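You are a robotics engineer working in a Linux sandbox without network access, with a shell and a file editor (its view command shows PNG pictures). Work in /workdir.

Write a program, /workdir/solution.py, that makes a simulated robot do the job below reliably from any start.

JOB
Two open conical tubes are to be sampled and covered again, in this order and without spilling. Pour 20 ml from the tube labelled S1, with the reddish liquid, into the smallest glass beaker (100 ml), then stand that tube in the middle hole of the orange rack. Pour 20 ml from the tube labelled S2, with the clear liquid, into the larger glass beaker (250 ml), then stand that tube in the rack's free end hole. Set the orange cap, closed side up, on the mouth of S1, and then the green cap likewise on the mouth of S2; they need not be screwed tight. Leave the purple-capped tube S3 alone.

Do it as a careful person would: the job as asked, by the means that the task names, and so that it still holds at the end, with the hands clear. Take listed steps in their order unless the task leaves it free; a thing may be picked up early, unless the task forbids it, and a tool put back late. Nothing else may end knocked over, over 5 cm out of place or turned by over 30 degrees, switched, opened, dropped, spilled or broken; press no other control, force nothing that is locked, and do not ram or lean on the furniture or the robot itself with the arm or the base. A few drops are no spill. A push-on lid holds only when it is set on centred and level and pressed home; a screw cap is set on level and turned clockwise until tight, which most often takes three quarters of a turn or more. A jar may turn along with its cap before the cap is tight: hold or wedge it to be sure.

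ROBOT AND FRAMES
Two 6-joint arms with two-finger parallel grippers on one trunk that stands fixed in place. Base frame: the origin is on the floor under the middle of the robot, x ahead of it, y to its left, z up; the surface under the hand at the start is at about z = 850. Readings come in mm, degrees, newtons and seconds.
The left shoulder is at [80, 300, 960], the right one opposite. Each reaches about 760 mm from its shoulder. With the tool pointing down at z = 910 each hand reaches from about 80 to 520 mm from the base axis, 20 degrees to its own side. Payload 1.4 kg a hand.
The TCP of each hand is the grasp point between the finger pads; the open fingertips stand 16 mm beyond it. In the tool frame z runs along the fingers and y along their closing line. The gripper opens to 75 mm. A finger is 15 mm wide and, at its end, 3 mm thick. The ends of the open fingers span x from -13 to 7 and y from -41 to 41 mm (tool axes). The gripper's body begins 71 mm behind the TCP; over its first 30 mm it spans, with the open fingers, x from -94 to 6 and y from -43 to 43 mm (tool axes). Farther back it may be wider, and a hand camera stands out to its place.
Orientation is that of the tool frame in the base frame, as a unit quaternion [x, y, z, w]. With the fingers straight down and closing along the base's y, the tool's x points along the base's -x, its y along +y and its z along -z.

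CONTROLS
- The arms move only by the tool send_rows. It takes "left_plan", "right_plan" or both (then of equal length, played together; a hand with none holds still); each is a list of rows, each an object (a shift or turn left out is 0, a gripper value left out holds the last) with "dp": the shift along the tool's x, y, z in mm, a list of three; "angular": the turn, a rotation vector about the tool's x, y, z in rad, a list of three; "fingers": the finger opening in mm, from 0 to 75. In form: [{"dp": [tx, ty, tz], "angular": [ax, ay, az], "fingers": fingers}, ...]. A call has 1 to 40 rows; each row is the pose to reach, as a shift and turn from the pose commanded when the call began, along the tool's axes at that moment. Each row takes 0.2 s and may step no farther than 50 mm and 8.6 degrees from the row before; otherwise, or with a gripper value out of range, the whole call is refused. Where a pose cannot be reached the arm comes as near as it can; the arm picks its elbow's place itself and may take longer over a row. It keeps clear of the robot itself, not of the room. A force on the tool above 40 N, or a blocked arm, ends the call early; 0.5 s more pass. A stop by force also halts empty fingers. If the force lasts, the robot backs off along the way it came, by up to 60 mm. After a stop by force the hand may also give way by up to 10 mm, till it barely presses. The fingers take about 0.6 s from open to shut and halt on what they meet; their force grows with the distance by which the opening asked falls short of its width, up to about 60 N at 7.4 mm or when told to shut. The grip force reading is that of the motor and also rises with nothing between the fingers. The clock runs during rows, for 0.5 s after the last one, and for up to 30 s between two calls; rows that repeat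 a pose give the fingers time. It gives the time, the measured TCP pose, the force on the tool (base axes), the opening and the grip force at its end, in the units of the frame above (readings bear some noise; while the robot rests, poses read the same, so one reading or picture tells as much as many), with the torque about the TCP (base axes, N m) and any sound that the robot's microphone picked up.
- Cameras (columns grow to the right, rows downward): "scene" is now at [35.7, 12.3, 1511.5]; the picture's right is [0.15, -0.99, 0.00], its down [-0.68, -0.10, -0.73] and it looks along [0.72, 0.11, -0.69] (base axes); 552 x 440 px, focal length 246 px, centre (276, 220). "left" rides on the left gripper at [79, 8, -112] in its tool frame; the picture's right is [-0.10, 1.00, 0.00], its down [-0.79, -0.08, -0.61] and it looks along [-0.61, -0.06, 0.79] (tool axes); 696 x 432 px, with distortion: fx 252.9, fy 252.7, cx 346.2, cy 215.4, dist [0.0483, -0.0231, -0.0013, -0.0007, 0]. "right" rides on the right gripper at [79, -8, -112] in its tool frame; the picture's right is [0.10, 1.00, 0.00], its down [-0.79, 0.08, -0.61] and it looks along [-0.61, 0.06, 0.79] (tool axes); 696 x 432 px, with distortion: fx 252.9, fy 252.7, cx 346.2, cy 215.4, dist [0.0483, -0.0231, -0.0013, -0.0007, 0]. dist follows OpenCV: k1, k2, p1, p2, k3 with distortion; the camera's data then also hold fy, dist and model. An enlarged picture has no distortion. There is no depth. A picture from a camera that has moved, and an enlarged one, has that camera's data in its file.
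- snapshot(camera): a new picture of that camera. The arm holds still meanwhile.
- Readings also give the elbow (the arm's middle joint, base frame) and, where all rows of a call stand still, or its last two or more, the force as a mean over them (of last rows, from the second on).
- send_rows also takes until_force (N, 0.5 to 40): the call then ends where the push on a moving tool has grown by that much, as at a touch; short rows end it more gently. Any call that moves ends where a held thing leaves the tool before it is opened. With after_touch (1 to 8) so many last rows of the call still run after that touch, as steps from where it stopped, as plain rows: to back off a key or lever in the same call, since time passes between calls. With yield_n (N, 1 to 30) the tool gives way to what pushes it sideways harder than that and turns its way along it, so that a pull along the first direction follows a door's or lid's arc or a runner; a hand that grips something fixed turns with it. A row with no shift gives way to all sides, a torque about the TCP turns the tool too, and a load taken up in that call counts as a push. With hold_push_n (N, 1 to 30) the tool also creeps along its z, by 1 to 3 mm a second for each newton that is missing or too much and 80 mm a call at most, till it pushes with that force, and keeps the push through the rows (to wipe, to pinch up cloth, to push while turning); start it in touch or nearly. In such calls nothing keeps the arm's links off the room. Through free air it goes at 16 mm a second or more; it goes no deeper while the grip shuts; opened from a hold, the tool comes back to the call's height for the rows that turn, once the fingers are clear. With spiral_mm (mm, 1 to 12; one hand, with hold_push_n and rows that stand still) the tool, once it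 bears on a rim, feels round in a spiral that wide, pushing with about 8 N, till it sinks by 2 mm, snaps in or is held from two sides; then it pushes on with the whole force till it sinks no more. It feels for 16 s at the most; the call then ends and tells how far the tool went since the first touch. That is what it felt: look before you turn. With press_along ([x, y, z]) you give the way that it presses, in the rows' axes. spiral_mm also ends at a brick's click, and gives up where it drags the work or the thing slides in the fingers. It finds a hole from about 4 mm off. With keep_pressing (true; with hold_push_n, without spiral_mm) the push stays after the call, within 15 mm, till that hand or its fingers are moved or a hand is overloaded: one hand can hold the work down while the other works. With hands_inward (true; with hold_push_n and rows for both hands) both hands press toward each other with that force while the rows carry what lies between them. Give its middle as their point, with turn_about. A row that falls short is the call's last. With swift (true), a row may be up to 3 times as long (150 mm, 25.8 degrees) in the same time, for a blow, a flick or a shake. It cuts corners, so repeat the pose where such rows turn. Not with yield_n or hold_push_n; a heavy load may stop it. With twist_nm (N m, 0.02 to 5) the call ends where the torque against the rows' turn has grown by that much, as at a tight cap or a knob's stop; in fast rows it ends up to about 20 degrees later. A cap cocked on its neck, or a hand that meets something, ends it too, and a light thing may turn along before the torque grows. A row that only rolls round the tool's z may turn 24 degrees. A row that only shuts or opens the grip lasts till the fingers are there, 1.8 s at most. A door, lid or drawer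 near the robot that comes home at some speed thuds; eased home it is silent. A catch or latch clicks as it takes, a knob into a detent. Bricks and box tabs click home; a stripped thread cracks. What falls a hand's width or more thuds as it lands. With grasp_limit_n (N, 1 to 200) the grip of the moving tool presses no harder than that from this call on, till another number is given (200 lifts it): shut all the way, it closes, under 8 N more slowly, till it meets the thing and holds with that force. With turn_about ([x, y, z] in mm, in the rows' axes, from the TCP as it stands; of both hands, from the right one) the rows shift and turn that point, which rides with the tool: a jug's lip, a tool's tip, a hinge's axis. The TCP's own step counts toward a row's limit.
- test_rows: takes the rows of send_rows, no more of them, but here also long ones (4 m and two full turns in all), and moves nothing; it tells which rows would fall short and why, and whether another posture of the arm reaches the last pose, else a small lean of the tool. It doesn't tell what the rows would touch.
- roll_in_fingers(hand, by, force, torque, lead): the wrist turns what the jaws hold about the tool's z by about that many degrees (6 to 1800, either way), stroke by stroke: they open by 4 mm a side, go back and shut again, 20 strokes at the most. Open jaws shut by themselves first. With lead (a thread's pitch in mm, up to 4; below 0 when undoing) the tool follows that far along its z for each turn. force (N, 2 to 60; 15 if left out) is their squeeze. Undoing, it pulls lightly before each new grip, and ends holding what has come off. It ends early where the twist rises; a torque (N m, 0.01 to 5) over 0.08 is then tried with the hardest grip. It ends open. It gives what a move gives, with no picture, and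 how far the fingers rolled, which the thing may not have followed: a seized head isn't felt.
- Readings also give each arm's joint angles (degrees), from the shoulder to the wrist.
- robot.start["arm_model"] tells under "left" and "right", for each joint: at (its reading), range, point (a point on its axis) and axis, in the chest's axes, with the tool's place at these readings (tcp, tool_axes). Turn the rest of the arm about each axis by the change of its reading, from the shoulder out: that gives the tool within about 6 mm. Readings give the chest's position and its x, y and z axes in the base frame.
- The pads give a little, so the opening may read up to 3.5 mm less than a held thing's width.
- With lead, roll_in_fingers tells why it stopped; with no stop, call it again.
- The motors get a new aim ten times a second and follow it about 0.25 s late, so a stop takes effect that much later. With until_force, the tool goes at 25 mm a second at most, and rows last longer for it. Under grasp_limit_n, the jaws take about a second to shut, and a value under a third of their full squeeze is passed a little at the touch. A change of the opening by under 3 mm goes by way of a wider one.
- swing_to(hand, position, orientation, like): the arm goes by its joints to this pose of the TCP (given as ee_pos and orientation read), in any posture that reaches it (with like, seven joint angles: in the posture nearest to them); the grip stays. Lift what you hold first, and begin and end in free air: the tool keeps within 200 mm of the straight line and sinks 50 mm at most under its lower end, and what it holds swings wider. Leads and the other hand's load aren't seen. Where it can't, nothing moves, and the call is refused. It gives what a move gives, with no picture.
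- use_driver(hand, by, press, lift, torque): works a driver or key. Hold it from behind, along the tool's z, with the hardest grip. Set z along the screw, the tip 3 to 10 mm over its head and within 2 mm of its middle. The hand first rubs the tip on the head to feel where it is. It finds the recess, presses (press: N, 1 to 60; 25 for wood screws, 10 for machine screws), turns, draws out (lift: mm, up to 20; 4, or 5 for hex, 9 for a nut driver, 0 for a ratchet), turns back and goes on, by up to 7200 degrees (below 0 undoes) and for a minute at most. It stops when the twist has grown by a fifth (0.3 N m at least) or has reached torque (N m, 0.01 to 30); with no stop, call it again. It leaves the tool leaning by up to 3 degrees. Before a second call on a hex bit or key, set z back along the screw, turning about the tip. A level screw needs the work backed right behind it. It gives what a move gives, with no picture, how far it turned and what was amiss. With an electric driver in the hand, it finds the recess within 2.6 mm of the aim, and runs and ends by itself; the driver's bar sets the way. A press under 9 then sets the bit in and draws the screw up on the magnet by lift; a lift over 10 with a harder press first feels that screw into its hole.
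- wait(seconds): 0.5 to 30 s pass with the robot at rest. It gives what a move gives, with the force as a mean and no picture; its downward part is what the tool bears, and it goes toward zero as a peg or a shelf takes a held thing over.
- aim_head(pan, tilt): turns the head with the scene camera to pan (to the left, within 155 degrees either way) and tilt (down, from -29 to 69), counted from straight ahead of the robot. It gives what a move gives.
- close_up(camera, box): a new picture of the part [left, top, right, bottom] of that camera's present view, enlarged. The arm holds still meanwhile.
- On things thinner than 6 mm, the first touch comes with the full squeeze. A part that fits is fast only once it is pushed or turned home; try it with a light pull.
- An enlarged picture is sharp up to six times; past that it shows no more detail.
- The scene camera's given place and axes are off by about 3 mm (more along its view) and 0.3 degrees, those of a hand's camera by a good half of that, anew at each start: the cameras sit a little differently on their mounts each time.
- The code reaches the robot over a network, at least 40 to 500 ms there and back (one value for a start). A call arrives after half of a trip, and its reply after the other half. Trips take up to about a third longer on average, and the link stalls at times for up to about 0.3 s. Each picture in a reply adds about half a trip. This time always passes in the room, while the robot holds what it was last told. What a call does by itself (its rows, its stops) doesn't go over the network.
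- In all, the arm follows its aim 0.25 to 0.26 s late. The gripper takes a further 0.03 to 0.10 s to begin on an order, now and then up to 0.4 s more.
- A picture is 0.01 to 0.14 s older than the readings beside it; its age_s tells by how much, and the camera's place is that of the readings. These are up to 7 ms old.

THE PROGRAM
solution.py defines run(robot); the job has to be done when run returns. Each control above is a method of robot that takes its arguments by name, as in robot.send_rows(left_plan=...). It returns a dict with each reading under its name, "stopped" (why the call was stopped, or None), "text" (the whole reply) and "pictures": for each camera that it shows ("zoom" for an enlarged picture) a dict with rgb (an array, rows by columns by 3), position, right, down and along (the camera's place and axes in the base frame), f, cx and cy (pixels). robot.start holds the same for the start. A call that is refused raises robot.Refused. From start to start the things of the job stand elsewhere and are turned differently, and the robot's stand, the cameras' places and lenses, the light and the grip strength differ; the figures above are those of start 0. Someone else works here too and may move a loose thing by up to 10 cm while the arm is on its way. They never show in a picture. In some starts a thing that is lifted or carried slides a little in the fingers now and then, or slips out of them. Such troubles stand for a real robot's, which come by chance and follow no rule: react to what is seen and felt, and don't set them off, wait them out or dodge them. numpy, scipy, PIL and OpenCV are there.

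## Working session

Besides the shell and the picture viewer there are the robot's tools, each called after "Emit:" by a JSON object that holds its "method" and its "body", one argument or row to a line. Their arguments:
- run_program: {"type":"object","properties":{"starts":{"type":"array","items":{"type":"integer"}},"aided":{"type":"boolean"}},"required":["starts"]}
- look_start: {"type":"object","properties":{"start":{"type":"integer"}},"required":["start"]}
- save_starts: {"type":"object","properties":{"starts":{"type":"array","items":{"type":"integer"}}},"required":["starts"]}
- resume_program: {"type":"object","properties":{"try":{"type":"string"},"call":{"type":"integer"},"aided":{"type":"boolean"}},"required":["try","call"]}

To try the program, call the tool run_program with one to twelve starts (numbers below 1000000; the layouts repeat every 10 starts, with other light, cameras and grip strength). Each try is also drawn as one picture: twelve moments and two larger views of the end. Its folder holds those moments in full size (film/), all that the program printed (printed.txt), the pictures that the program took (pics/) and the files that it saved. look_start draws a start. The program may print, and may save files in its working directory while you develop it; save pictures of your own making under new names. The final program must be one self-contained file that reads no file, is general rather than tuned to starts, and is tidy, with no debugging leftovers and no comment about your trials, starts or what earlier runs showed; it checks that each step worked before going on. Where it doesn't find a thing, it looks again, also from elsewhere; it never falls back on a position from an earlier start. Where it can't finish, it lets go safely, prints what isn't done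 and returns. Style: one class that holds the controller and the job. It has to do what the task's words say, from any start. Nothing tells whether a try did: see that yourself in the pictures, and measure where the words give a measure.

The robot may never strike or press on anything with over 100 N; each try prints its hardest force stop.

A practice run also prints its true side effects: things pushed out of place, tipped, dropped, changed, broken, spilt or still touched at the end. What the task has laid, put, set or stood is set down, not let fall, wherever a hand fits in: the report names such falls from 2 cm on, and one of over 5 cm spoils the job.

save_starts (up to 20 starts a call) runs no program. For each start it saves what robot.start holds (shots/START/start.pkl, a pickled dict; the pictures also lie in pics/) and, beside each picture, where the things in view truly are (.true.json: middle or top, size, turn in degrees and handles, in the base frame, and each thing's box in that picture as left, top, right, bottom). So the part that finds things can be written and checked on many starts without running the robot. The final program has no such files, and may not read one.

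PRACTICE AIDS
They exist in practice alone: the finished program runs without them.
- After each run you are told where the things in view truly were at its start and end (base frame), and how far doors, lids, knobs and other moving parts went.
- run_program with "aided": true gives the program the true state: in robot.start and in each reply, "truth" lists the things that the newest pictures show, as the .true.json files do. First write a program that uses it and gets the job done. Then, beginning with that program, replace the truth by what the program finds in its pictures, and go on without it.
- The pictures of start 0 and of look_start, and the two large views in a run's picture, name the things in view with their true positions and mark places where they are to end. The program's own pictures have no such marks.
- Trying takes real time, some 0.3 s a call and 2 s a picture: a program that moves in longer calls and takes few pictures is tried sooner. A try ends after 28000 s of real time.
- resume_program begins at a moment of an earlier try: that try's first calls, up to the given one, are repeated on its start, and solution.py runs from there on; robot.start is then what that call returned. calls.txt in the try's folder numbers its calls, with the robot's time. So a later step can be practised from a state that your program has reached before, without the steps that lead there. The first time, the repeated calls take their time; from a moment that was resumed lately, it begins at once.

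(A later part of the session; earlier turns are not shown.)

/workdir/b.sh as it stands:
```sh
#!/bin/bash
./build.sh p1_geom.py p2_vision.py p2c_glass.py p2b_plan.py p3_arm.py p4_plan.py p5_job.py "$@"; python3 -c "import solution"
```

```bash
cd /workdir && cat dev/p2_vision.py dev/p2c_glass.py
```

```text
# ---------------------------------------------------------------- pictures

def make_view(picture, bench=None):
    """A picture with its camera: frame has the picture's right, down and along as its axes."""
    left, _, right = np.linalg.svd(np.column_stack([picture["right"], picture["down"], picture["along"]]))
    rgb = picture["rgb"].astype(np.float32)
    return SimpleNamespace(
        rgb=rgb, bench=bench_colour(rgb) if bench is None else bench, blurs={},
        frame=pose(picture["position"], left @ right), focal=np.array([picture["f"], picture.get("fy", picture["f"])]),
        centre=np.array([picture["cx"], picture["cy"]]) - 0.5, distortion=np.array(picture.get("dist", np.zeros(5)), float))


def bench_colour(rgb):
    hue, saturation, value = np.moveaxis(cv2.cvtColor(rgb / 255, cv2.COLOR_RGB2HSV), -1, 0)
    beige = (hue > 20) & (hue < 110) & (saturation > 0.08) & (saturation < 0.45) & (value > 0.45)
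    return np.median(rgb[beige] if beige.any() else rgb.reshape(-1, 3), 0)


def blurred(view, blur):
    """The logarithm of a picture's colours relative to the bench's, blurred."""
    if blur not in view.blurs:
        view.blurs[blur] = np.log((cv2.GaussianBlur(view.rgb, (0, 0), blur) + 10) / (view.bench + 10))
    return view.blurs[blur]


def project(view, points):
    local = (np.asarray(points, float) - place(view.frame)) @ view.frame[:3, :3]
    depth = np.maximum(local[..., 2], 1e-3)
    x, y = np.clip(local[..., 0] / depth, -1.8, 1.8), np.clip(local[..., 1] / depth, -1.3, 1.3)
    if view.distortion.any():
        k1, k2, p1, p2, k3 = view.distortion
        r2 = x * x + y * y
        gain = 1 + r2 * (k1 + r2 * (k2 + r2 * k3))
        x, y = x * gain + 2 * p1 * x * y + p2 * (r2 + 2 * x * x), y * gain + p1 * (r2 + 2 * y * y) + 2 * p2 * x * y
    return np.stack([x, y], -1) * view.focal + view.centre


def rays(view, pixels):
    flat = (np.asarray(pixels, float) - view.centre) / view.focal
    if view.distortion.any():
        flat = cv2.undistortPoints(flat.reshape(-1, 1, 2), np.eye(3), view.distortion).reshape(flat.shape)
    return unit(np.concatenate([flat, np.ones(flat.shape[:-1] + (1,))], -1) @ view.frame[:3, :3].T)


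def at_height(view, pixels, height):
    """Where the sight lines of pixels meet a level plane."""
    lines = rays(view, pixels)
    return place(view.frame) + lines * ((height - place(view.frame)[2]) / np.minimum(lines[..., 2:], -1e-3))


def in_view(view, pixels, margin=3):
    return ((pixels > margin) & (pixels < np.array(view.rgb.shape[1::-1]) - 1 - margin)).all(-1)


def sample(image, pixels):
    grid = np.ascontiguousarray(pixels.reshape(-1, pixels.shape[-2], 2), np.float32)
    values = cv2.remap(image, grid, None, cv2.INTER_LINEAR, borderMode=cv2.BORDER_REPLICATE)
    return values.reshape(pixels.shape[:-1] + image.shape[2:])


def joined(curves):
    return tuple(np.concatenate(part) for part in zip(*curves))


def box(low, high):
    return np.array([(x, y, z) for x in (low[0], high[0]) for y in (low[1], high[1]) for z in (low[2], high[2])], float)


# ---------------------------------------------------------------- the rack, which also serves as a gauge

RACK_HOLES = np.array([-84.0, -42, 0, 42, 84])
HOLES = {"S3": RACK_HOLES[0], "S1": RACK_HOLES[2], "S2": RACK_HOLES[4]}
RACK_TOP, RACK_UNDER, RACK_FLOOR, HOLE_RADIUS = 54.3, 50.1, 3.8, 15.5
RACK_BOARDS = [((-36, -110, 0), (36, 110, RACK_FLOOR)), ((-30, -110, 0), (30, -106, RACK_TOP)),
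               ((-30, 106, 0), (30, 110, RACK_TOP)), ((-30, -110, RACK_UNDER), (30, 110, RACK_TOP))]


def orange(colours):
    """How orange colours are that are given relative to the bench's."""
    return colours[..., 0] - colours[..., 2]


def rack_edges():
    """Points on the rack's edges, and the edges' directions there."""
    def line(start, end, spacing):
        run = np.subtract(end, start)
        count = int(np.linalg.norm(run) / spacing)
        return start + run * ((np.arange(count) + 0.5) / count)[:, None], np.tile(unit(run), (count, 1))

    out = turn(Z, np.arange(0, 360, 15)) @ X
    curves = [(HOLE_RADIUS * out + [0, hole, z], np.cross(Z, out)) for hole in RACK_HOLES for z in (RACK_UNDER, RACK_TOP)]
    for s in (-1, 1):
        curves += [line((s * x, -108, z), (s * x, 108, z), 5)
                   for x, z in ((36, 0), (36, RACK_FLOOR), (30, RACK_UNDER), (30, RACK_TOP))]
        curves += [line((s * 30, y, 6), (s * 30, y, 48), 4) for y in (-110, -106, 106, 110)]
        curves += [line((-x, s * 110, z), (x, s * 110, z), 4) for x, z in ((34, 0), (28, RACK_TOP))]
    return joined(curves)


def hits_rack(eye, lines):
    hit = []
    for low, high in RACK_BOARDS:
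        a, b = (low - eye) / (lines + 1e-12), (high - eye) / (lines + 1e-12)
        enter, leave = np.minimum(a, b).max(-1), np.maximum(a, b).min(-1)
        hit.append((enter < leave) & (enter > 0))
    ends = [eye + lines * along[..., None] for along in (enter, leave)]
    for hole in RACK_HOLES:
        hit[-1] &= ~np.all([np.hypot(end[..., 0], end[..., 1] - hole) < HOLE_RADIUS for end in ends], 0)
    return np.any(hit, 0)


def rack_outline(view, frame):
    """The edge points that lie on the rack's outline in a view, their pixels and outward normals there."""
    eye = carry(inverse(frame), place(view.frame))
    points, tangents = rack_edges()
    pixels = project(view, carry(frame, points))
    normals = unit(project(view, carry(frame, points + 0.2 * tangents)) - pixels)[:, ::-1] * [1, -1]
    scale = view.focal[0] / np.linalg.norm(eye - points, axis=1, keepdims=True)
    hit = [hits_rack(eye, rays(view, pixels + mm * scale * normals) @ frame[:3, :3]) for mm in (-1.8, -0.35, 0.35, 1.8)]
    keep = (hit[0] == hit[1]) & (hit[2] == hit[3]) & (hit[1] != hit[2]) & in_view(view, pixels)
    keep &= (carry(frame, points) - place(view.frame)) @ view.frame[:3, 2] > 20
    return points[keep], pixels[keep], (normals * np.where(hit[1], 1, -1)[:, None])[keep]


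def orange_edges(view, pixels, normals, reach):
    """How far along each normal orange gives way to a pale background, and whether it does."""
    offsets = np.arange(-reach - 4, reach + 4.01, 0.5)
    profiles = sample(view.rgb, pixels[:, None] + normals[:, None] * offsets[:, None]) / view.bench
    beyond = profiles[:, np.minimum(np.arange(len(offsets)) + 6, len(offsets) - 1)]
    fall = -gaussian_filter1d(orange(profiles), 1.5, axis=1, order=1) * ((orange(beyond) < 0.25) & (beyond[..., 1] > 0.42))
    best = 8 + fall[:, 8:-8].argmax(1)
    before, peak, after = (fall[np.arange(len(best)), best + k] for k in (-1, 0, 1))
    fine = np.clip(0.5 * (before - after) / np.minimum(before - 2 * peak + after, -1e-8), -1, 1)
    return offsets[best] + 0.5 * fine, (peak > 0.025) & (before <= peak) & (after <= peak)


def fit_rack(view, guess, spread, reach):
    """Moves the rack from a guessed pose until its outline lies on the picture's edges.

    spread is the guess's uncertainty in the rack's axes (mm, degrees), reach the first search width
    in pixels. Gives the pose and the weight of the evidence for it, or None if the rack is not there.
    """
    frame, prior = guess, np.diag(1 / np.array(spread, float) ** 2)
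    for width in np.geomspace(reach, 2, 6).round():
        points, pixels, normals = rack_outline(view, frame)
        if len(points) < 30:
            return None
        offsets, found = orange_edges(view, pixels, normals, width)
        points, normals, targets = points[found], normals[found], (pixels + normals * offsets[:, None])[found]
        for _ in range(3):
            miss, *nudged = (((project(view, carry(frame @ from_step(step), points)) - targets) * normals).sum(1)
                             for step in 0.01 * np.eye(7, 6, -1))
            slopes = (np.array(nudged) - miss).T / 0.01
            weighted = slopes.T / (1 + (4 * miss / width) ** 2) / (0.3 * width) ** 2
            pull = weighted @ miss + prior @ to_step(inverse(guess) @ frame)
            frame = frame @ from_step(-np.linalg.solve(weighted @ slopes + prior, pull))
    count = int((np.abs(miss) < 0.6 + view.focal[0] / 700).sum())
    fit = SimpleNamespace(frame=frame, weight=weighted @ slopes, count=count, share=count / len(found))
    return fit if count >= 30 and fit.share >= 0.3 else None


def swivel_onto_rack(view, frame, degrees):
    """The rack's pose after the swivel about the camera that best lays it on the orange in the picture."""
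    points, _, normals = rack_outline(view, frame)
    if not len(points):
        return frame
    mask = cv2.GaussianBlur((orange(view.rgb / view.bench) > 0.4).astype(np.float32), (0, 0), 2.5)
    steps = np.arange(-degrees, degrees + 0.1, 0.8)
    turns = np.stack(np.meshgrid(steps, steps, steps[::4]), -1).reshape(-1, 3)
    frames = view.frame @ from_step(np.hstack([0 * turns, turns])) @ inverse(view.frame) @ frame
    pixels = project(view, carry(frames, points))
    return frames[(sample(mask, pixels - 3 * normals) - sample(mask, pixels + 3 * normals)).sum(1).argmax()]


def rough_rack(view):
    """The pose of the largest orange patch on the bench, with its y along the patch, or None."""
    mask = (orange(view.rgb / view.bench) > 0.5).astype(np.uint8)
    _, labels = cv2.connectedComponents(cv2.morphologyEx(mask, cv2.MORPH_CLOSE, np.ones((3, 3))))
    spots = at_height(view, np.argwhere(mask)[:, ::-1], BENCH + 0.7 * RACK_TOP)[:, :2] if mask.any() else np.zeros((0, 2))
    labels = labels[mask > 0] * ((spots > WORK_AREA[0]) & (spots < WORK_AREA[1])).all(1)
    if np.count_nonzero(labels) < 100:
        return None
    middle, size, angle = cv2.minAreaRect(spots[labels == np.bincount(labels[labels > 0]).argmax()].astype(np.float32))
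    return pose((*middle, BENCH), turn(Z, angle + 90 * (size[0] > size[1])))


# ---------------------------------------------------------------- finding round things

TUBE_RADIUS, TUBE_HEIGHT, BORE, CONE_TOP = 14.0, 113.0, 13.2, 16.6
CAP_RADIUS, CAP_HEIGHT = 17.4, 11.6

# Ways in which a thing's pose is searched: shifts in mm and turns in degrees, in its own axes.
SLIDE, SHIFT, FREE = np.eye(6)[:2], np.eye(6)[:3], np.eye(6)[:5]


def arc(eye, radius, height, first, last, count, up):
    """Points, tangents and outward directions on a ring, between two angles counted from the eye's side."""
    angles = np.arctan2(eye[1], eye[0]) + np.radians(np.linspace(first, last, count))
    out = np.column_stack([np.cos(angles), np.sin(angles), np.zeros(count)])
    return radius * out + height * Z, np.cross(Z, out), np.tile(up * Z, (count, 1))


def sides(eye, radius, low, high, count):
    """The same for the two lines along which a cylinder turns away from the eye."""
    spread = np.degrees(np.arccos(min(1, radius / np.hypot(eye[0], eye[1]))))
    feet = np.repeat(arc(eye, radius, 0, -spread, spread, 2, 0)[0], count, 0)
    return feet + np.tile(np.linspace(low, high, count), 2)[:, None] * Z, np.tile(Z, (2 * count, 1)), unit(feet)


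def end_arc(eye, radius, height, count, up):
    """The half of a cylinder's upper (up is 1) or lower (-1) edge that lies on its outline."""
    return arc(eye, radius, height, *((100, 260) if up * (eye[2] - height) > 0 else (-80, 80)), count, up)


def cylinder(eye, radius, height, count):
    """The outline of a cylinder, with about count points on each of its four parts."""
    return joined([end_arc(eye, radius, height, count, 1), end_arc(eye, radius, 0, count, -1),
                   sides(eye, radius, 1, height - 1, int(np.clip(count * height / (3 * radius), 4, count)))])


def plastic_contrast(inside, _on, outside):
    return ((inside - outside) @ np.array([[-1, 0], [0, -1.6], [1, 1]], np.float32)).max(-1) / 0.08


def glass_contrast(inside, on, outside):
    return (np.minimum(inside, outside) - on).mean(-1) / 0.04


def redness(colours):
    return colours[..., 0] - colours[..., 1]


def tube_shape(red):
    def body(colours):
        return redness(colours) > 0.3 if red else (redness(colours) < 0.1) & (colours[..., 2] - colours[..., 0] > 0.05)

    def edges(eye):
        return joined([cylinder(eye, TUBE_RADIUS, TUBE_HEIGHT, 18), arc(eye, BORE, CONE_TOP, -70, 70, 14 * red, -1)])

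    return SimpleNamespace(radius=TUBE_RADIUS, height=TUBE_HEIGHT, contrast=plastic_contrast, edges=edges,
                           body=body, body_heights=(20, 28))


def cap_shape(tint):
    tint = np.array(tint, np.float32)
    return SimpleNamespace(radius=CAP_RADIUS, height=CAP_HEIGHT, body_heights=(6, 11), body=lambda colours: colours @ tint > 0.45,
                           contrast=lambda inside, _on, outside: (inside - outside) @ tint / 0.5,
                           edges=lambda eye: cylinder(eye, CAP_RADIUS, CAP_HEIGHT, 22))


def beaker_shape(radius, height):
    return SimpleNamespace(radius=radius + 1, height=height, contrast=glass_contrast, body_heights=(1.1 * height, 1.3 * height),
                           body=lambda colours: (np.ptp(colours, axis=-1) < 0.2) & (colours[..., 1] > -0.6),
                           edges=lambda eye: arc(eye, radius, height, -115, 115, 50, 1))


SHAPES = {"S1": tube_shape(True), "S2": tube_shape(False),
          "small beaker": beaker_shape(26.4, 70.5), "large beaker": beaker_shape(36.4, 95.5),
          "orange cap": cap_shape((1.2, -0.6, -0.6)), "green cap": cap_shape((-1, 1, 0))}
PURPLE_CAP = cap_shape((0, -1, 1))

# What is plain to see of a tube in the rack, and of one between the fingers.
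TUBE_TOP = SimpleNamespace(radius=TUBE_RADIUS, height=TUBE_HEIGHT, contrast=plastic_contrast,
                           edges=lambda eye: sides(eye, TUBE_RADIUS, 60, TUBE_HEIGHT - 6, 24))
TUBE_ENDS = SimpleNamespace(radius=TUBE_RADIUS, height=TUBE_HEIGHT, contrast=plastic_contrast, edges=lambda eye: joined([
    sides(eye, TUBE_RADIUS, 1, 15, 16), sides(eye, TUBE_RADIUS, 19, 42, 10), sides(eye, BORE, 19, 42, 10),
    end_arc(eye, TUBE_RADIUS, 0, 20, -1), end_arc(eye, BORE, CONE_TOP, 8, -1), end_arc(eye, TUBE_RADIUS, TUBE_HEIGHT, 8, 1)]))


def extent(shape, frame):
    return carry(frame, box((-shape.radius, -shape.radius, 0), (shape.radius, shape.radius, shape.height)))


def match(view, shape, frames, mm):
    """For each pose of a shape, how well the picture bears it out to within some mm, up to 1."""
    eye = carry(inverse(frames[len(frames) // 2]), place(view.frame))
    blur = round(float(np.clip(max(mm, 0.25) * view.focal[0] / np.linalg.norm(eye), 0.9, 8)), 1)
    points, tangents, outward = shape.edges(eye)
    pixels, ahead, beyond = (project(view, carry(frames, points + 0.1 * way)) for way in (0, tangents, outward))
    normals = unit(ahead - pixels)[..., ::-1] * [1, -1]
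    normals *= np.sign((normals * (beyond - pixels)).sum(-1, keepdims=True)) * 1.5 * blur
    evidence = np.tanh(shape.contrast(*(sample(blurred(view, blur), pixels + k * normals) for k in (-1, 0, 1))))
    return (np.maximum(evidence, -0.3) * in_view(view, pixels)).mean(-1)


def home_in(views, shape, frame, ways, reach):
    """Searches round a pose along some ways (steps of about 1 mm), coarsely first. Gives the best pose and its match."""
    step = max(reach / {2: 12, 3: 6}.get(len(ways), 2), 0.4)
    while True:
        offsets = np.arange(-round(reach / step), round(reach / step) + 1) * step
        frames = frame @ from_step(np.stack(np.meshgrid(*[offsets] * len(ways)), -1).reshape(-1, len(ways)) @ ways)
        scores = np.mean([match(view, shape, frames, 0.6 * step) for view in views], 0)
        frame = frames[scores.argmax()]
        if step < 0.1:
            return frame, scores.max()
        reach, step = (1.4 if len(ways) < 4 else 0.8) * step, (0.5 if len(ways) < 4 else 0.8) * step


def fit_held(views, shape, frame):
    """The same for a thing between the fingers, where it may have slid or swung about their closing line."""
    swing = np.array([-np.radians(0.6 * shape.height), 0, 0, 0, 1, 0])
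    moved, _ = home_in(views, shape, frame, np.array([0.6 * FREE[0], FREE[2], swing]), 14)
    stayed, moved = (home_in(views, shape, guess, np.vstack([FREE[:3], 0.4 * FREE[3], swing]), 2) for guess in (frame, moved))
    return moved if moved[1] > stayed[1] + 0.02 else stayed


def sight_ways(view, tube):
    """Ways of shifting a tube as a camera sees its foot: along the tube, along the line of sight, and across both."""
    sight = unit(carry(inverse(tube), place(view.frame)) - 10 * Z)
    across = unit(np.cross(sight, Z))
    return np.array([np.cross(sight, across), sight, across]) @ SHIFT


def fit_foot(views, tube):
    """The pose of a tube, turned as given, that pictures from one camera show between the fingers, and its match."""
    ways = sight_ways(views[0], tube)
    tube, _ = home_in(views, TUBE_ENDS, tube, ways[:2] * [[1], [0.7]], 18)
    return home_in(views, TUBE_ENDS, tube, ways * [[0.5], [1.4], [0.5]], 4)


def fit_swing(view, tube):
    """How a picture from aside shows a tube to have swung about its y, the fingers' closing line, and its match."""
    ways = np.vstack([sight_ways(view, tube)[[0, 2]], 0.7 * FREE[4]])
    found, score = home_in([view], TUBE_ENDS, tube, ways, 16)
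    return pose(rotation=(inverse(tube) @ found)[:3, :3]), score


def search(view, shape, taken):
    """The best place for a shape standing on the bench, of those that are not taken, and its match."""
    spots = np.mgrid[slice(*WORK_AREA[:, 0], 4), slice(*WORK_AREA[:, 1], 4), BENCH:BENCH + 1].reshape(3, -1).T
    spots = spots[in_view(view, project(view, spots + 0.7 * shape.height * Z), 10) & ~taken(spots)]
    if not len(spots):
        return pose(), 0.0
    spots = spots[np.argsort(np.linalg.norm(place(view.frame) - spots, axis=1))]
    away = place(view.frame) - spots
    frames = pose(spots, turn(Z, np.degrees(np.arctan2(away[:, 1], away[:, 0]))))
    body = np.vstack([arc(X, 0.9 * shape.radius, z, -40, 40, 5, 0)[0] for z in shape.body_heights])
    coloured = 0.25 + 0.75 * shape.body(sample(blurred(view, 1), project(view, carry(frames, body)))).mean(-1)
    scores = coloured * np.concatenate([match(view, shape, part, 2) for part in np.array_split(frames, 1 + len(frames) // 1000)])
    best = [(*home_in([view], shape, pose(spots[i]), SLIDE, 4), coloured[i]) for i in np.argsort(scores)[-6:]]
    return max(((frame, score * colour) for frame, score, colour in best), key=lambda found: found[1])


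def liquid_level(views, red, low, high):
    """The height on a tube's axis of the liquid's surface, and how plain it is. Each view has the tube's pose as found.

    The edge of the surface is an oval: in clear liquid it is darker within, in red liquid it is redder below.
    """
    def contrast(inside, _on, outside):
        if red:
            return (np.maximum(redness(inside), 0.05) - np.maximum(redness(outside), 0.05)) / 0.12
        return (outside - inside)[..., 1] / 0.12

    levels, scores = np.arange(low, high, 0.1), 0
    for view in views:
        out = turn(Z, np.arange(0, 360, 5)) @ X
        out -= np.outer(out @ view.found[2, :3] / view.found[2, 2], Z)
        edges = BORE * out, np.roll(out, 1, 0) - np.roll(out, -1, 0), 0 * out + Z if red else out
        oval = SimpleNamespace(edges=lambda _eye: edges, contrast=contrast)
        scores += match(view, oval, view.found @ pose(levels[:, None] * Z), 0.5) / len(views)
    return levels[scores.argmax()], scores.max()
```

```bash
cd /workdir && cat dev/p2b_plan.py dev/dbg.py dev/e11.py && cat tmp/mock.py | head -150; cat tmp/ed.py
```

```text
# ---------------------------------------------------------------- room for the arm

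CLEAR, GRIP_HEIGHT = BENCH + 143, 72.0
TRAVEL = CLEAR + GRIP_HEIGHT
FINGERTIP = np.array([7.0, 0, 16])


def raised(tool, height=TRAVEL):
    return shifted(tool, (height - place(tool)[..., 2:]) * Z)


def hand_balls(hand, opening):
    """Balls (x, y, z, radius, in the tool frame) that cover the fingers, the gripper and its camera."""
    balls = [(x, y, -80, 10) for x in np.linspace(-86, -2, 6) for y in np.linspace(-33, 33, 5)]
    balls += [(-44, 0, z, 31) for z in (-105, -135)] + [(-84, 0, -102, 16), (79, 8 * SIDE[hand], -112, 19)]
    balls += [(x, 6 * SIDE[hand], -122, 12) for x in (0, 20, 40, 58)]
    for s in (-1, 1):
        for z, thick in ((13, 2), (2, 3.5), (-10, 6), (-23, 8.5), (-36, 11), (-50, 13), (-64, 13)):
            far = -78 if z < -55 else -8 + 0.65 * (z - 16) + thick / 2
            balls += [(x, s * (opening / 2 + thick + (16 - z) / 25), z, thick + 1)
                      for x in np.linspace(far, 7 - thick, 2 + int(-far / 14))]
    return np.array(balls, float)


def tube_balls():
    return np.array([(0, 0, z, TUBE_RADIUS + 1) for z in np.linspace(8, TUBE_HEIGHT - 7, 9)])


def arm_balls(hand, tools, q):
    """Middles and radii of balls that cover the wrist and the forearm."""
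    wrist = place(tools) - tools[..., :3, :3] @ TCP_FROM_WRIST
    pan, upper, pitch = (np.radians(a)[..., None] for a in (q[..., 0], q[..., 1], q[..., 1:4].sum(-1) - 90))
    out = np.cos(pan) * X + np.sin(pan) * Y
    joint = wrist - WRIST * (np.cos(pitch) * out - np.sin(pitch) * Z)
    motor = wrist + 45 * (np.sin(pitch) * out + np.cos(pitch) * Z)
    elbow = arm_base(hand) + 20 * out + UPPER_ARM * (np.sin(upper) * out + np.cos(upper) * Z)
    middles = [wrist, motor, (wrist + joint) / 2] + [joint + share * (elbow - joint) for share in (0, 0.2, 0.4, 0.6)]
    return np.stack(middles, -2), np.array([40, 42, 45, 52, 50, 50, 50.0])


def gaps(points, posts, rack):
    """The distance from points to the nearest of the rack and some upright cylinders (x, y, radius, top)."""
    def outside(parts):
        return np.linalg.norm(np.maximum(parts, 0), axis=-1) + np.minimum(parts.max(-1), 0)

    local = (points - place(rack)) @ rack[:3, :3]
    nearest = outside(np.abs(local) - [33, 110, RACK_TOP])
    for x, y, radius, top in posts:
        across = np.hypot(points[..., 0] - x, points[..., 1] - y) - radius
        nearest = np.minimum(nearest, outside(np.stack([across, points[..., 2] - top], -1)))
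    return nearest


def held_at(pitch, point, height):
    """The pose in the tool frame of an upright thing whose axis passes a point of the fingers at some height."""
    return inverse(pose(height * Z - heading(0, pitch) @ point, heading(0, pitch)))


# How things are taken: the hold, the opening, the squeeze, the heights at which the hand looks again on its
# way down, and the height at which it carries them.
TUBE_GRIP = SimpleNamespace(hold=held_at(28, (-3, 0, 0), GRIP_HEIGHT), opening=70, force=55, looks=(0,), travel=TRAVEL)
CAP_GRIP = SimpleNamespace(hold=held_at(58, (4.9, 0, 17.3), 2.2), opening=64, force=15, looks=(25, 6), travel=CLEAR + 20)

# Pouring. The liquid clings to the lip, so it only starts to run some way past the tilt at which it stops.
DOSE, ML_PER_MM, ML_PER_DEGREE, CLING = 20.0, np.pi * BORE ** 2 / 1000, 2.08, 1.4
READY_TILT = 56


def brim_tilt(volume):
    """The tilt at which a tube stops running with so many ml left in it."""
    return 92.9 - volume / ML_PER_DEGREE


def change(before, after):
    """How far, in mm, the ends of a tube have moved between two poses."""
    ends = [0 * Z, TUBE_HEIGHT * Z]
    return np.linalg.norm(carry(after, ends) - carry(before, ends), axis=1).max()


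def pouring_poses(hold, spot, yaw, side, tilts):
    """Tool poses that tilt a held tube, with its lip over a spot and the fingers' heading at yaw.

    side is the direction round the tube, from its x, in which it is tipped. Below the tilt at which
    pouring can begin the tube is higher, so that upright it clears everything on the bench.
    """
    tilts = np.asarray(tilts, float)
    out = turn(Z, side) @ X
    tipped = turn(np.cross(Z, out), tilts)
    fingers = tipped @ hold[2, :3]
    tipped = turn(Z, yaw - np.degrees(np.arctan2(fingers[:, 1], fingers[:, 0]))) @ tipped
    rise = np.cos(np.radians(np.minimum(tilts / 66, 1) * 90)) ** 2 * (TRAVEL + TUBE_HEIGHT - GRIP_HEIGHT - spot[2])
    lip = TUBE_RADIUS * out + TUBE_HEIGHT * Z
    flow = unit((tipped @ (out + Z)) * [1, 1, 0])
    return pose(spot + rise[:, None] * Z - 5 * flow - tipped @ lip, tipped) @ inverse(hold)


def stream_gap(hand, hold, side):
    """How near to the fingers the stream runs when a held tube is tipped to that side."""
    out = turn(Z, side) @ X
    down = np.sin(np.radians(78)) * out - np.cos(np.radians(78)) * Z
    stream = carry(hold, TUBE_RADIUS * out + TUBE_HEIGHT * Z + np.arange(0, 60, 3)[:, None] * down)
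    balls = hand_balls(hand, 2 * TUBE_RADIUS)
    return (np.linalg.norm(stream[:, None] - balls[:, :3], axis=-1) - balls[:, 3]).min()


# ======================= development only =======================
import pickle, sys, traceback
np.set_printoptions(precision=1,suppress=True,linewidth=170)
LOG=[]; MOVES=[]; J=[None]; VERB=[True]
def say(*a):
    if VERB[0]: print(f"{J[0].reading['time']:.0f}",*a)
class Spy:
    def __init__(s,r): s.r=r; s.start=r.start; s.truth=r.start.get('truth'); s.Refused=r.Refused; s.n=0
    def __getattr__(s,k):
        f=getattr(s.r,k)
        def g(**kw):
            s.n+=1; o=f(**kw); s.truth=o.get('truth',s.truth)
            if o.get('stopped') or 'ound' in o.get('text',''): print('   !!',s.n,k,o.get('stopped'),[l for l in o['text'].split('\n') if 'ound' in l])
            if k=='wait' and s.truth:
                j=J[0]; j.reading=o
                for h in SIDE:
                    if j.arms[h].load in HOLES: F=j.tool(h)@j.arms[h].hold; j.look(h); say('tipped',f'{lean(F):.1f}',*off(SHAPES['S1'],F))
            return o
        return g
def stack(): return '/'.join(f.name for f in traceback.extract_stack() if hasattr(Job,f.name) and f.name not in('run','look'))
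_look=Job.look
def look(j,camera,around=None,margin=.2,tag=None):
    v=_look(j,camera,around,margin); v.call=j.robot.n
    LOG.append(dict(tag=tag or stack(),cam=camera,zoom=around is not None,view=v,model=v.frame,call=j.robot.n,time=j.reading['time'],truth=j.robot.truth,
        tool={h:j.tool(h) for h in SIDE},hold={h:j.arms[h].hold for h in SIDE},load={h:j.arms[h].load for h in SIDE},rack=j.rack,loose=dict(j.loose),fits=[]))
    for e in LOG[:-8]: 
        if e['view'] is not None and not any(e['view'] is w for w in [*j.views.values(),*sum(j.seen.values(),[])]): e['view'].rgb=None; e['view'].blurs={}
    return v
Job.look=look
_play=Job.play
def play(j,h,aims,*a,**k):
    try: _play(j,h,aims,*a,**k)
    finally: MOVES.append(dict(call=j.robot.n,hand=h,aims=np.array(aims),q=j.joints(h),slack=j.arms[h].slack,tool=j.tool(h),errors=j.arms[h].errors,force=j.reading[h+'_wrist_force'],width=j.reading[h+'_grip_width'],tag=stack()))
Job.play=play
def near(p,name=None):
    c=[t for t in (J[0].robot.truth or []) if 'centre' in t and t['name'] in ((name,) if name else ('sample tube','beaker','tube cap'))]
    return min(c,key=lambda t:np.linalg.norm(np.array(t['centre'])-p)) if c else None
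def off(shape,frame):
    p=carry(frame,[0,0,shape.height/2]); t=near(p,'sample tube' if shape.height>100 else 'beaker' if shape.height>50 else 'tube cap')
    return (p-t['centre'],t['tilt']) if t else ('','')
def sname(shape): return next((k for k,v in SHAPES.items() if v is shape),'top' if shape is TUBE_TOP else 'ends' if shape is TUBE_ENDS else 'purple')
def entry(v): return next(e for e in LOG[::-1] if e['call']==v.call)
def keep(views,shape,F,sc,guess=None):
    for v in views: e=entry(v); e['fits'].append(dict(name=sname(shape),calls=[v.call],guess=guess,frame=e['view'].frame@inverse(v.frame)@F,score=sc))
def err(shape,F): return ['err',*off(shape,F)] if J[0].robot.truth else []
_home=home_in; _held=fit_held; _foot=fit_foot; _swing=fit_swing; LAST=[None]; NOTE=[]
def home_in(views,shape,frame,ways,reach):
    views=list(views); F,sc=_home(views,shape,frame,ways,reach); who=sys._getframe(1).f_code.co_name; LAST[0]=F
    if who not in('<genexpr>','<lambda>','<listcomp>','fit_held','search','fit_foot','fit_swing'):
        keep(views,shape,F,sc,frame); d=to_step(inverse(frame)@F)[:max(2,len(ways))]
        if who=='see_load': NOTE.append(f'top {sc:.2f} {d}')
        elif entry(views[0])['cam']!='scene' or sc<.6: say(views[0].call,who,entry(views[0])['cam'][0],sname(shape),f'{sc:.2f}','d',d,*err(shape,F))
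    return F,sc
def fit_held(views,shape,frame):
    views=list(views); F,sc=_held(views,shape,frame); keep(views,shape,F,sc,frame); NOTE[:]=[f'{views[0].call} {sname(shape)[:6]} {sc:.2f} d {to_step(inverse(frame)@F)[:5]} lean {lean(F):.1f}']; return F,sc
def fit_swing(view,tube):
    S,sc=_swing(view,tube); keep([view],TUBE_ENDS,LAST[0],sc); NOTE[:]=[f'swing {sc:.2f}']; return S,sc
def fit_foot(views,tube):
    F,sc=_foot(views,tube); keep(views,TUBE_ENDS,F,sc)
    if len(views)>1: say(views[0].call,'HOLD',f'{sc:.2f}',to_step(inverse(TUBE_GRIP.hold)@F)[[0,1,2,4]],*NOTE)
    else: NOTE[:]=[f'{sc:.2f} {sight_ways(views[0],tube)@to_step(inverse(tube)@F)}']
    return F,sc
_level=liquid_level
def liquid_level(views,red,low,high):
    r=_level(views,red,low,high); say('LEVEL',[v.call for v in views],f'{r[0]:.1f} {r[1]:.2f}',*[f'{_level([v],red,low,high)[0]:.1f}' for v in views])
    for v in views: v.level=r[0]
    return r
_fit=fit_rack
def fit_rack(view,guess,spread,reach):
    f=_fit(view,guess,spread,reach); who=sys._getframe(1).f_code.co_name
    entry(view)['rackfit']=f and f.frame
    if f is None or (who=='rack_views' and f.share<.45) or (who=='find_rack' and len(LOG)>3 and np.abs(to_step(inverse(guess)@f.frame)).max()>1): say(view.call,who,f and (f.count,round(f.share,2)),f and to_step(inverse(guess)@f.frame))
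    return f
def wrap(name,show):
    f=getattr(Job,name)
    def g(j,*a,**k):
        r=f(j,*a,**k); show(j,r,*a,**k); return r
    setattr(Job,name,g)
def save(j):
    import copy
    S=copy.deepcopy({k:v for k,v in vars(j).items() if k not in('robot','reading')})
    for v in [*S['views'].values(),*sum(S['seen'].values(),[])]: v.blurs={}
    pickle.dump(S,open(f'job_{j.robot.n}.pkl','wb'))
def restore(robot,path):
    j=Job.__new__(Job); vars(j).update(pickle.load(open(path,'rb'))); j.robot=Spy(robot); j.reading=robot.start; J[0]=j; return j
wrap('calibrate',lambda j,r,h:say('calib',h,len(j.arms[h].sightings),j.arms[h].errors))
wrap('take',lambda j,r,h,n,g,T:(say(j.robot.n,'take',h,n,r,j.reading[h+'_grip_width'],j.reading[h+'_grasp_force']),save(j)))
wrap('pour',lambda j,r,h,w,b,e:say(f'POUR {e:.1f} reached {r:.1f}'))
wrap('has_slid',lambda j,r,h:say(j.robot.n,'slid?',r,*NOTE))
wrap('see_load',lambda j,r,h,n:say(' ',*NOTE,'miss',r))
wrap('enter',lambda j,r,h,n:say('ENTER',r is not None and f'{(r-place(j.tool(h)@j.arms[h].hold))[2]:.1f}',j.reading[h+'_wrist_force']))
wrap('inspect',lambda j,r,n,s,F:say('INSPECT',n,r is not None and f'{place(r)-place(F)} {lean(r):.1f}'))
_init=Trouble.__init__
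def tinit(s,*a): _init(s,*a); say('TROUBLE',*a)
Trouble.__init__=tinit
wrap('plan_pour',lambda j,r,*a:say('pour plan',f'{r[0]:.0f}',r[1][0],f'{r[1][1]:.0f}',r[1][2]))
def dump():
    for e in LOG: e['view'].rgb=None; e['view'].blurs={}
    pickle.dump(LOG,open('log.pkl','wb')); pickle.dump(MOVES,open('moves.pkl','wb'))
def run(robot):
    j=J[0]=Job(Spy(robot))
    try: j.run()
    finally: say('calls',j.robot.n); dump()
def run(robot):
    j=J[0]=Job(Spy(robot)); rng=np.random.default_rng(1)
    try:
        j.get_ready(); h=j.pick_up('S1'); j.check_hold(h); j.stand_in_rack(h,'S1')
        h=j.pick_up('orange cap'); a=j.arms[h]
        for n in range(12):
            if n==0: j.enter(h,'S1')
            else:
                goal=place(j.tool(h)@a.hold)-m
                j.move(h,shifted(j.tool(h),10*Z),4); j.move(h,j.tool_for(h,goal+22*Z+np.r_[rng.normal(0,1.5,2),0]),8)
                for look in range(4):
                    T=j.tool_for(h,goal+4*Z)
                    if look==0: j.move(h,T,8)
                    j.settle(h,T,place(a.hold),.55); m=j.see_load(h,'S1'); goal=place(j.tool(h)@a.hold)-m
                    if np.linalg.norm(m[:2])<.75+.15*look: break
                j.dip(h,place(a.hold),m[2]+8); say('DIP',place(j.tool(h)@a.hold)-goal,j.reading[h+'_wrist_force'])
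            m=j.see_load(h,'S1')
        goal=place(j.tool(h)@a.hold)-m; j.move(h,shifted(j.tool(h),10*Z),4); j.move(h,j.tool_for(h,goal+10*Z),8); j.see_load(h,'S1'); VERB[0]=False
        for k,seq in ((0,(.1,.1,-.1,-.1,-.2,.1,.2,-.15)),(4,(.3,.2,-.2,-.2,-.4,.2,.4,-.3)),(5,(1,-1,-1,1))):
            for d in seq: j.nudge(h,d*np.eye(6)[k]); j.see_load(h,'S1')
    finally: dump()
"""offline mock: ideal arms + ideal vision; reports reach troubles and least gaps. usage: mock.py FIRST LAST [moved]"""
import sys,json,traceback,io,contextlib
for f in ('p1_geom','p2_vision','p2c_glass','p2b_plan','p3_arm','p4_plan','p5_job'):
    globals().setdefault('SRC',[]).append(open(f'/workdir/dev/{f}.py').read())
open('/tmp/mock_src.py','w').write(''.join(SRC)); exec(compile(''.join(SRC),'/tmp/mock_src.py','exec'))
np.set_printoptions(precision=1,suppress=True,linewidth=170)
def layout(s):
    T=json.load(open(f'/workdir/shots/{s%10}/pics/000_scene.true.json'))['things']; W={}
    r=np.array(next(t for t in T if t['name']=='tube rack')['centre'])*[1,1,0]+BENCH*Z
    tubes=sorted((t['centre'] for t in T if t['name']=='sample tube' and t['centre'][2]<908),key=lambda c:c[1])
    W['S1'],W['S2']=tubes
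    for t in T:
        if t['name']=='beaker': W['small beaker' if t['size'][0]<60 else 'large beaker']=t['centre']
    W['orange cap']=r+[30,180,0]; W['green cap']=r+[50,250,0]
    return pose(r),{k:pose((v[0],v[1],BENCH)) for k,v in W.items()}
def fit_swing(v,t): return np.eye(4),1
def fit_foot(v,t): return (t@from_step(M.rng.normal(0,1,6)*[1.5,0,2,0,.7,0]*M.slides) if len(v)>1 else t),1
def home_in(v,s,f,w,r): return f,1
class Mock(Job):
    def __init__(s,seed,moved):
        global M; M=s; s.rng=rng=np.random.default_rng(seed); s.true_rack,s.W=layout(seed); s.slides=seed>=10 and rng.random()<.4; s.note=''; s.time=0
        s.rack=s.true_rack; s.loose=dict(s.W); s.racked={'S3'}; s.capped={}; s.seen={k:[] for k in s.W}; s.full={}; s.vol={'S1':36.3,'S2':41.3}; s.gaps={}
        r=place(s.rack); s.scenery=[(r[0]+350,r[1]-130,32,905),(r[0]+320,r[1]-240,50,882),(r[0]+340,r[1]-360,45,1075),(r[0]+310,r[1]+500,60,1100)]
        if moved:
            k=rng.choice(list(s.W))
            for _ in range(200):
                p=place(s.W[k])+turn(Z,rng.uniform(0,360))@X*rng.uniform(40,100)
                if gaps(p[None]+Z,s.posts([k])+s.scenery,s.rack)[0]>SHAPES[k].radius+moved and p[0]>r[0]-40 and p[1]>r[1]-380: s.W[k]=pose(p); s.note=f'{k} to {p[:2]}'; break
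        s.q={h:joint_angles(h,pose((398,301*SIDE[h],885),heading(0,89.5))) for h in SIDE}
        s.arms={h:SimpleNamespace(start=s.q[h],aim=s.q[h],slack=np.zeros(6),lead=np.zeros((2,6)),errors=np.zeros(15),sightings=[],mount=np.eye(4),load=None,hold=None,origin=None,travel=TRAVEL) for h in SIDE}
        s.robot=SimpleNamespace(aim_head=lambda **k:None,wait=lambda **k:None,Refused=KeyboardInterrupt); s.opening_={h:75 for h in SIDE}
    def joints(s,h): return s.q[h]
    def balls(s,h,q):
        a=s.arms[h]; T=s.true_pose(h,q,0,a.errors); b=hand_balls(h,2*SHAPES[a.load].radius if a.load else s.opening_[h])
        if a.load in HOLES: b=np.vstack([b,np.column_stack([carry(a.hold,tube_balls()[:,:3]),tube_balls()[:,3]])])
        m,r=arm_balls(h,T,q); return np.concatenate([carry(T,b[:,:3]),m],-2),np.r_[b[:,3],r]
    def play(s,h,aims,fingers=None,**o):
        if fingers is not None: s.opening_[h]=fingers
        q=np.array(aims); st=[f.name for f in traceback.extract_stack() if hasattr(Job,f.name)]; tag='/'.join(n for n in st[2:] if n not in('move','follow','play','nudge'))
        T=tool_pose(h,np.vstack([s.q[h],q])); d=to_step(inverse(T[:-1])@T[1:]); s.time+=.2*len(q)+.7
        assert np.linalg.norm(d[:,:3],axis=1).max()<50 and np.linalg.norm(d[:,3:],axis=1).max()<8.6,('row too long',tag)
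        s.q[h]=s.arms[h].aim=q[-1]; P,R=s.balls(h,q); P2,R2=s.balls(OTHER[h],s.q[OTHER[h]][None])
        if s.arms[h].sightings:
            s.rec('arms',(np.linalg.norm(P[:,:,None]-P2[0],axis=-1)-R[:,None]-R2).min(),tag)
            s.rec('jump',10-np.abs(np.diff(q,axis=0,prepend=q[:1])).max()/2,tag)
            near=[k for k in s.W if np.linalg.norm((place(s.W[k])-place(T[-1]))[:2])<45 or np.linalg.norm((place(s.W[k])-place(T[0]))[:2])<45 and 'beaker' not in k]
            near=[k for k in near if 'beaker' not in k]
            posts=[(*place(f)[:2],SHAPES[k].radius,place(f)[2]+SHAPES[k].height) for k,f in s.W.items() if k not in near and k!=s.arms[h].load]+[(*place(s.hole('S3'))[:2],17.5,970)]
            far=pose((0,0,-999)) if ('stand_in' in tag or 'cover' in tag) else s.rack
            s.rec('things',(gaps(P,posts,far)-R).min(),tag); s.rec('scenery',(gaps(P,s.scenery,pose((0,0,-999)))-R).min(),tag)
    def rec(s,k,g,tag):
        if g<s.gaps.get(k,(1e9,))[0]: s.gaps[k]=(g,tag)
    def settle(s,*a,**k): pass
    def holds(s,h,n): return True
    def look(s,c,*a): return SimpleNamespace(frame=np.eye(4))
    def find_rack(s): pass
    def sight_rack(s,h):
        a=s.arms[h]; a.sightings.append(1)
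        if len(a.sightings)==1:
            a.errors[:6]=s.rng.normal(0,1,6)*[.5,.5,.5,3,2,2.5]; a.errors[6:9]=0; a.errors[6:9]=-place(s.true_pose(h,a.start,0,a.errors)-tool_pose(h,a.start))
    def survey(s,needed=None):
        away=[a.load for a in s.arms.values()]+[*s.racked,*s.capped]; s.loose={k:v for k,v in s.W.items() if k not in away}
    def spot(s,c,n,f,*a,**k): return SimpleNamespace(found=f)
    def has_slid(s,h): return False
    def volume(s,n,*a): return s.vol[n]
    def pour(s,h,w,b,e):
        r=Job.pour(s,h,w,b,e); n=s.arms[h].load; s.vol[n]=min(s.vol[n],(92.9-e)*2.08); s.plan=getattr(s,'plan',{}); s.plan[n]=f'{h[0]}{w[2]}/{w[0][2]-BENCH-(70.5 if n=="S1" else 95.5):.0f}/{s.worth:.0f}'; return e
    def plan_pour(s,*a): r=Job.plan_pour(s,*a); s.worth=r[0]; return r
    def see_load(s,h,n): return place(s.tool(h)@s.arms[h].hold)-s.opening(n,s.hole(n))
    def rack_views(s,a): return {0:0}
    def let_go(s,h):
        a=s.arms[h]; s.W[a.load]=pose(place(s.tool(h)@a.hold)); Job.let_go(s,h)
    def give_up(s): s.where=[f.name+':'+str(f.lineno) for f in traceback.extract_tb(sys.exc_info()[2]) if f.name not in('run','with_load','follow')]
if __name__=='__main__':
    bad=0
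    for seed in range(int(sys.argv[1]),int(sys.argv[2])):
        m=Mock(seed,int(sys.argv[3]) if len(sys.argv)>3 else 0); out=io.StringIO()
        with contextlib.redirect_stdout(out): m.run()
        t=out.getvalue().split('\n')[-2].split('Not done')[0]; ok=t.startswith('Both'); bad+=not ok
        low={k:f'{g:.0f} {tag}' for k,(g,tag) in m.gaps.items() if g<{'arms':25,'jump':3}.get(k,6)}
        low={k:v for k,v in low.items() if 'let_go' not in v or v[0]=='-'}
        if not ok or low or len(sys.argv)<5: print(seed,m.note,'ok' if ok else (t,m.where),*getattr(m,'plan',{}).values(),low)
    print('bad',bad)
def sub(f,a,b,n=1):
    s=open(f'/workdir/dev/{f}.py').read(); assert s.count(a)==n,(f,a,s.count(a)); open(f'/workdir/dev/{f}.py','w').write(s.replace(a,b))
def between(f,a,b,new):
    s=open(f'/workdir/dev/{f}.py').read(); i=s.index(a); k=s.index(b,i) if b else len(s); open(f'/workdir/dev/{f}.py','w').write(s[:i]+new+s[k:])
```

```bash
cd /workdir && ./b.sh dbg.py e11.py && echo built
```

```text
built
```

Emit:
{"method": "run_program", "body": {
  "starts": [41],
  "aided": true
}}

```text
start 41: the program crashed; ended at 138 s after 70 calls; force stops 0; side effects: none; picture: runs/020_start41/film.png
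truly, at the start (base frame, mm): sample tube middle [504.0, -146.0, 906.0], turned -13.0 degrees; beaker middle [588.0, -86.0, 886.0], turned -41.0 degrees; tube rack hole 3 top [430.0, 0.0, 854.0], turned -90.0 degrees; sample tube middle [623.0, 158.0, 906.0], turned 54.0 degrees; beaker middle [555.0, 37.0, 898.0], turned 23.0 degrees; tube rack hole 1 top [430.0, 84.0, 854.0], turned -90.0 degrees; tube cap middle [460.0, 180.0, 856.0], turned -90.0 degrees; tube cap middle [480.0, 250.0, 856.0], turned -90.0 degrees; sample tube middle [430.0, -84.0, 910.0], turned -90.0 degrees; tube cap middle [430.0, -84.0, 964.0], turned -90.0 degrees; tube rack middle [430.0, 0.0, 877.0], turned -90.0 degrees; tip drawer middle [575.0, 500.0, 716.0], slid to 0.0 (shut 0.0, open 380.0); sponge middle [750.0, -240.0, 866.0]; lab cleaner bottle trigger middle [743.0, -345.0, 1030.0], turned to -0.0 degrees (shut 0.0, open 20.0); lab cleaner bottle middle [770.0, -360.0, 962.0], turned -30.0 degrees; pipette stand middle [740.0, 500.0, 959.0], turned -90.0 degrees
truly, at the end (base frame, mm): sample tube middle [507.0, -153.0, 906.0], turned -38.0 degrees; beaker middle [588.0, -86.0, 886.0], turned -41.0 degrees; tube rack hole 3 top [430.0, 0.0, 854.0], turned -90.0 degrees; sample tube middle [623.0, 158.0, 906.0], turned 54.0 degrees; beaker middle [555.0, 37.0, 898.0], turned 23.0 degrees; tube rack hole 1 top [430.0, 84.0, 854.0], turned -90.0 degrees; tube cap middle [460.0, 180.0, 856.0], turned -90.0 degrees; tube cap middle [480.0, 250.0, 856.0], turned -90.0 degrees; tube cap middle [430.0, -84.0, 964.0], turned -90.0 degrees; sample tube middle [430.0, -84.0, 910.0], turned -90.0 degrees; lab cleaner bottle trigger middle [743.0, -345.0, 1030.0], turned to -0.0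 degrees (shut 0.0, open 20.0); tube rack middle [430.0, 0.0, 877.0], turned -90.0 degrees; pipette plunger middle [740.0, 500.0, 1096.0], slid to -0.0 (shut 0.0, open 14.0); hand pipette middle [740.0, 500.0, 985.0], turned -90.0 degrees; lab cleaner bottle middle [770.0, -360.0, 962.0], turned -30.0 degrees
truly, parts that move: tip drawer slides from 0 (shut) to 380 (open) mm: 0 at the start, 0 to 0 on the way, 0 at the end; lab cleaner bottle trigger turns from 0 (shut) to 20 (open) degrees: -0 at the start, -0 to -0 on the way, -0 at the end; dial turns from 0 (shut) to 355 (open) degrees: 0 at the start, 0 to 0 on the way, 0 at the end; pipette plunger slides from 0 (shut) to 14 (open) mm: -0 at the start, -0 to -0 on the way, -0 at the end
40 calib left 6 [  0.5  -0.5   0.2  -4.9   1.2  -0.3 -19.2   1.4   1.1  -1.    0.1  -0.6  -0.2  -0.2  -0.1]
69 calib right 6 [-0.7 -0.5  0.  -0.7  1.4 -2.7 -6.7 10.8 -0.1  2.1  0.6 -1.4 -0.3  0.2  0.1]
85 48 spot r S1 0.73 d [-0.9  2.6 -0.2] err [-1.  -1.   0.2] 0
92 51 spot r S1 0.73 d [ 1.2  0.2 -0.8] err [-1.   0.3 -0.6] 0
107 58 take right S1 True 27.5 51.8
117 60 HOLD 0.72 [11.4  2.3 13.3 -0.5] swing 0.82
138 TROUBLE the tube keeps sliding in the fingers
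Traceback (most recent call last):
  File "solution.py", line 1435, in run
    j.get_ready(); h=j.pick_up('S1'); j.check_hold(h); j.stand_in_rack(h,'S1')
                                      ~~~~~~~~~~~~^^^
  File "solution.py", line 1060, in check_hold
    raise Slipped("the tube keeps sliding in the fingers")
<run_path>.Slipped: the tube keeps sliding in the fingers
```

```bash
cd /workdir && cat tmp/show.py tmp/lib.py; ls runs/020_start41/pics | tail -20; python3 tmp/show.py runs/020_start41 'check_hold' 3 1
```

```text
exec(open('/workdir/tmp/lib.py').read())
# RUN REGEX NCOLS SCALE [crop width] [nomarks]
run,pat=sys.argv[1:3]; n=int(sys.argv[3]); sc=float(sys.argv[4]); cw=int(sys.argv[5]) if len(sys.argv)>5 else 0
ALL=load(run,'^$'); ims=[]
fits=[f for e in pickle.load(open(glob.glob(f'/workdir/runs/*{run}*')[-1]+'/log.pkl','rb')) for f in e['fits']]
for e in load(run,pat):
    v=e['view']; im=canvas(v,sc) if sc>=1 else cv2.resize(canvas(v,1),None,fx=sc,fy=sc,interpolation=cv2.INTER_AREA)
    if len(sys.argv)<7:
        for f in fits:
            if e['call'] in f['calls']: draw(v,shape_of(f['name']),f['frame'],im,sc)
        if e.get('rackfit') is not None: pts(im,rack_outline(v,e['rackfit'])[1],(255,0,0),sc,1)
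    if e['cam']!='scene': im=im[::-1,::-1].copy()
    if cw: a=int((im.shape[1]-cw*sc)/2); im=im[:,a:a+int(cw*sc)].copy()
    cv2.putText(im,f"{e['call']} {e['tag'].split('/')[-1]}",(4,14),0,0.5,(255,0,255),2); ims.append(im)
print(len(ims)); grid(ims,n)
import pickle,json,sys,glob,re,time
for f in ('p1_geom','p2_vision','p2c_glass','p2b_plan'): exec(open(f'/workdir/dev/{f}.py').read())
np.set_printoptions(precision=2,suppress=True,linewidth=170)
def load(run,pat='.'):
    run=glob.glob(f'/workdir/runs/*{run}*')[-1]
    L=pickle.load(open(f'{run}/log.pkl','rb')); out=[]
    F=sorted((p for p in glob.glob(f'{run}/pics/*.png') if not p.split('/')[-1].startswith('000')),key=lambda p:int(p.split('/')[-1].split('_')[0]))
    for k,e in enumerate(L):
        if 'call' not in e: 
            if 'view' in e: e['view'].rgb=e['view'].rgb.astype(np.float32); e['view'].blurs={}
            out.append(e); continue
        e['label']=f"{e['call']} {e['cam']} {'z' if e['zoom'] else 'w'} {e['tag']} {[v for v in e['load'].values() if v]}"; e['run']=run
        if re.search(pat,e['label']):
            f=F[k:]
            e['view'].rgb=cv2.imread(f[0])[:,:,::-1].astype(np.float32); e['view'].blurs={}; out.append(e)
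    return out
def canvas(v,s=2,gain=1): return cv2.resize(np.clip(255*(v.rgb[:,:,::-1]/255)**(1/gain),0,255).astype(np.uint8),None,fx=s,fy=s,interpolation=cv2.INTER_CUBIC)
def pts(im,uv,col=(255,0,0),s=2,r=1):
    for u in np.reshape(uv,(-1,2)): cv2.circle(im,(int(round((u[0]+.5)*s-.5)),int(round((u[1]+.5)*s-.5))),r,col,-1)
def poly(im,uv,col=(255,0,0),s=2,closed=False): cv2.polylines(im,[((uv+.5)*s*16-8).astype(np.int32)],closed,col,1,cv2.LINE_AA,4)
def grid(ims,n,sc=1,out='/workdir/tmp/m.png'):
    h=max(i.shape[0] for i in ims); w=max(i.shape[1] for i in ims); R=(len(ims)+n-1)//n
    m=np.zeros((R*h,n*w,3),np.uint8)
    for k,i in enumerate(ims): m[k//n*h:k//n*h+i.shape[0],k%n*w:k%n*w+i.shape[1]]=i
    cv2.imwrite(out,m if sc==1 else cv2.resize(m,None,fx=sc,fy=sc,interpolation=cv2.INTER_AREA))
def shape_of(n): return SHAPES.get(n) or (TUBE_TOP if n=='top' else TUBE_ENDS if n=='ends' else PURPLE_CAP)
def draw(v,shape,F,im,s,col=(0,255,0)): pts(im,project(v,carry(F,shape.edges(carry(inverse(F),place(v.frame)))[0])),col,s,1)
050_zoom.json
050_zoom.png
051_zoom.json
051_zoom.png
052_zoom.json
052_zoom.png
054_zoom.json
054_zoom.png
055_zoom.json
055_zoom.png
059_zoom.json
059_zoom.png
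063_zoom.json
063_zoom.png
075_zoom.json
075_zoom.png
078_zoom.json
078_zoom.png
080_zoom.json
080_zoom.pngTraceback (most recent call last):
  File "/workdir/tmp/show.py", line 4, in <module>
    ALL=load(run,'^$'); ims=[]
  File "<string>", line 5, in load
IndexError: list index out of range
```

```bash
cd /workdir && python3 tmp/show.py 020_start41 'check_hold' 3 1; cat runs/020_start41/calls.txt | sed -n 50,95p
```

```text
3
50 92.3 s send_rows
51 92.6 s close_up
52 94.2 s send_rows
53 95.5 s send_rows
54 96.8 s send_rows
55 98.9 s send_rows
56 100.6 s send_rows
57 102.9 s send_rows
58 106.8 s send_rows
59 111.3 s send_rows
60 111.7 s close_up
61 114.2 s send_rows
62 114.5 s close_up
63 117.2 s send_rows
64 117.6 s close_up
65 121.2 s send_rows
66 125.1 s send_rows
67 127.6 s send_rows
68 129.4 s send_rows
69 134.2 s send_rows
70 137.9 s send_rows
```

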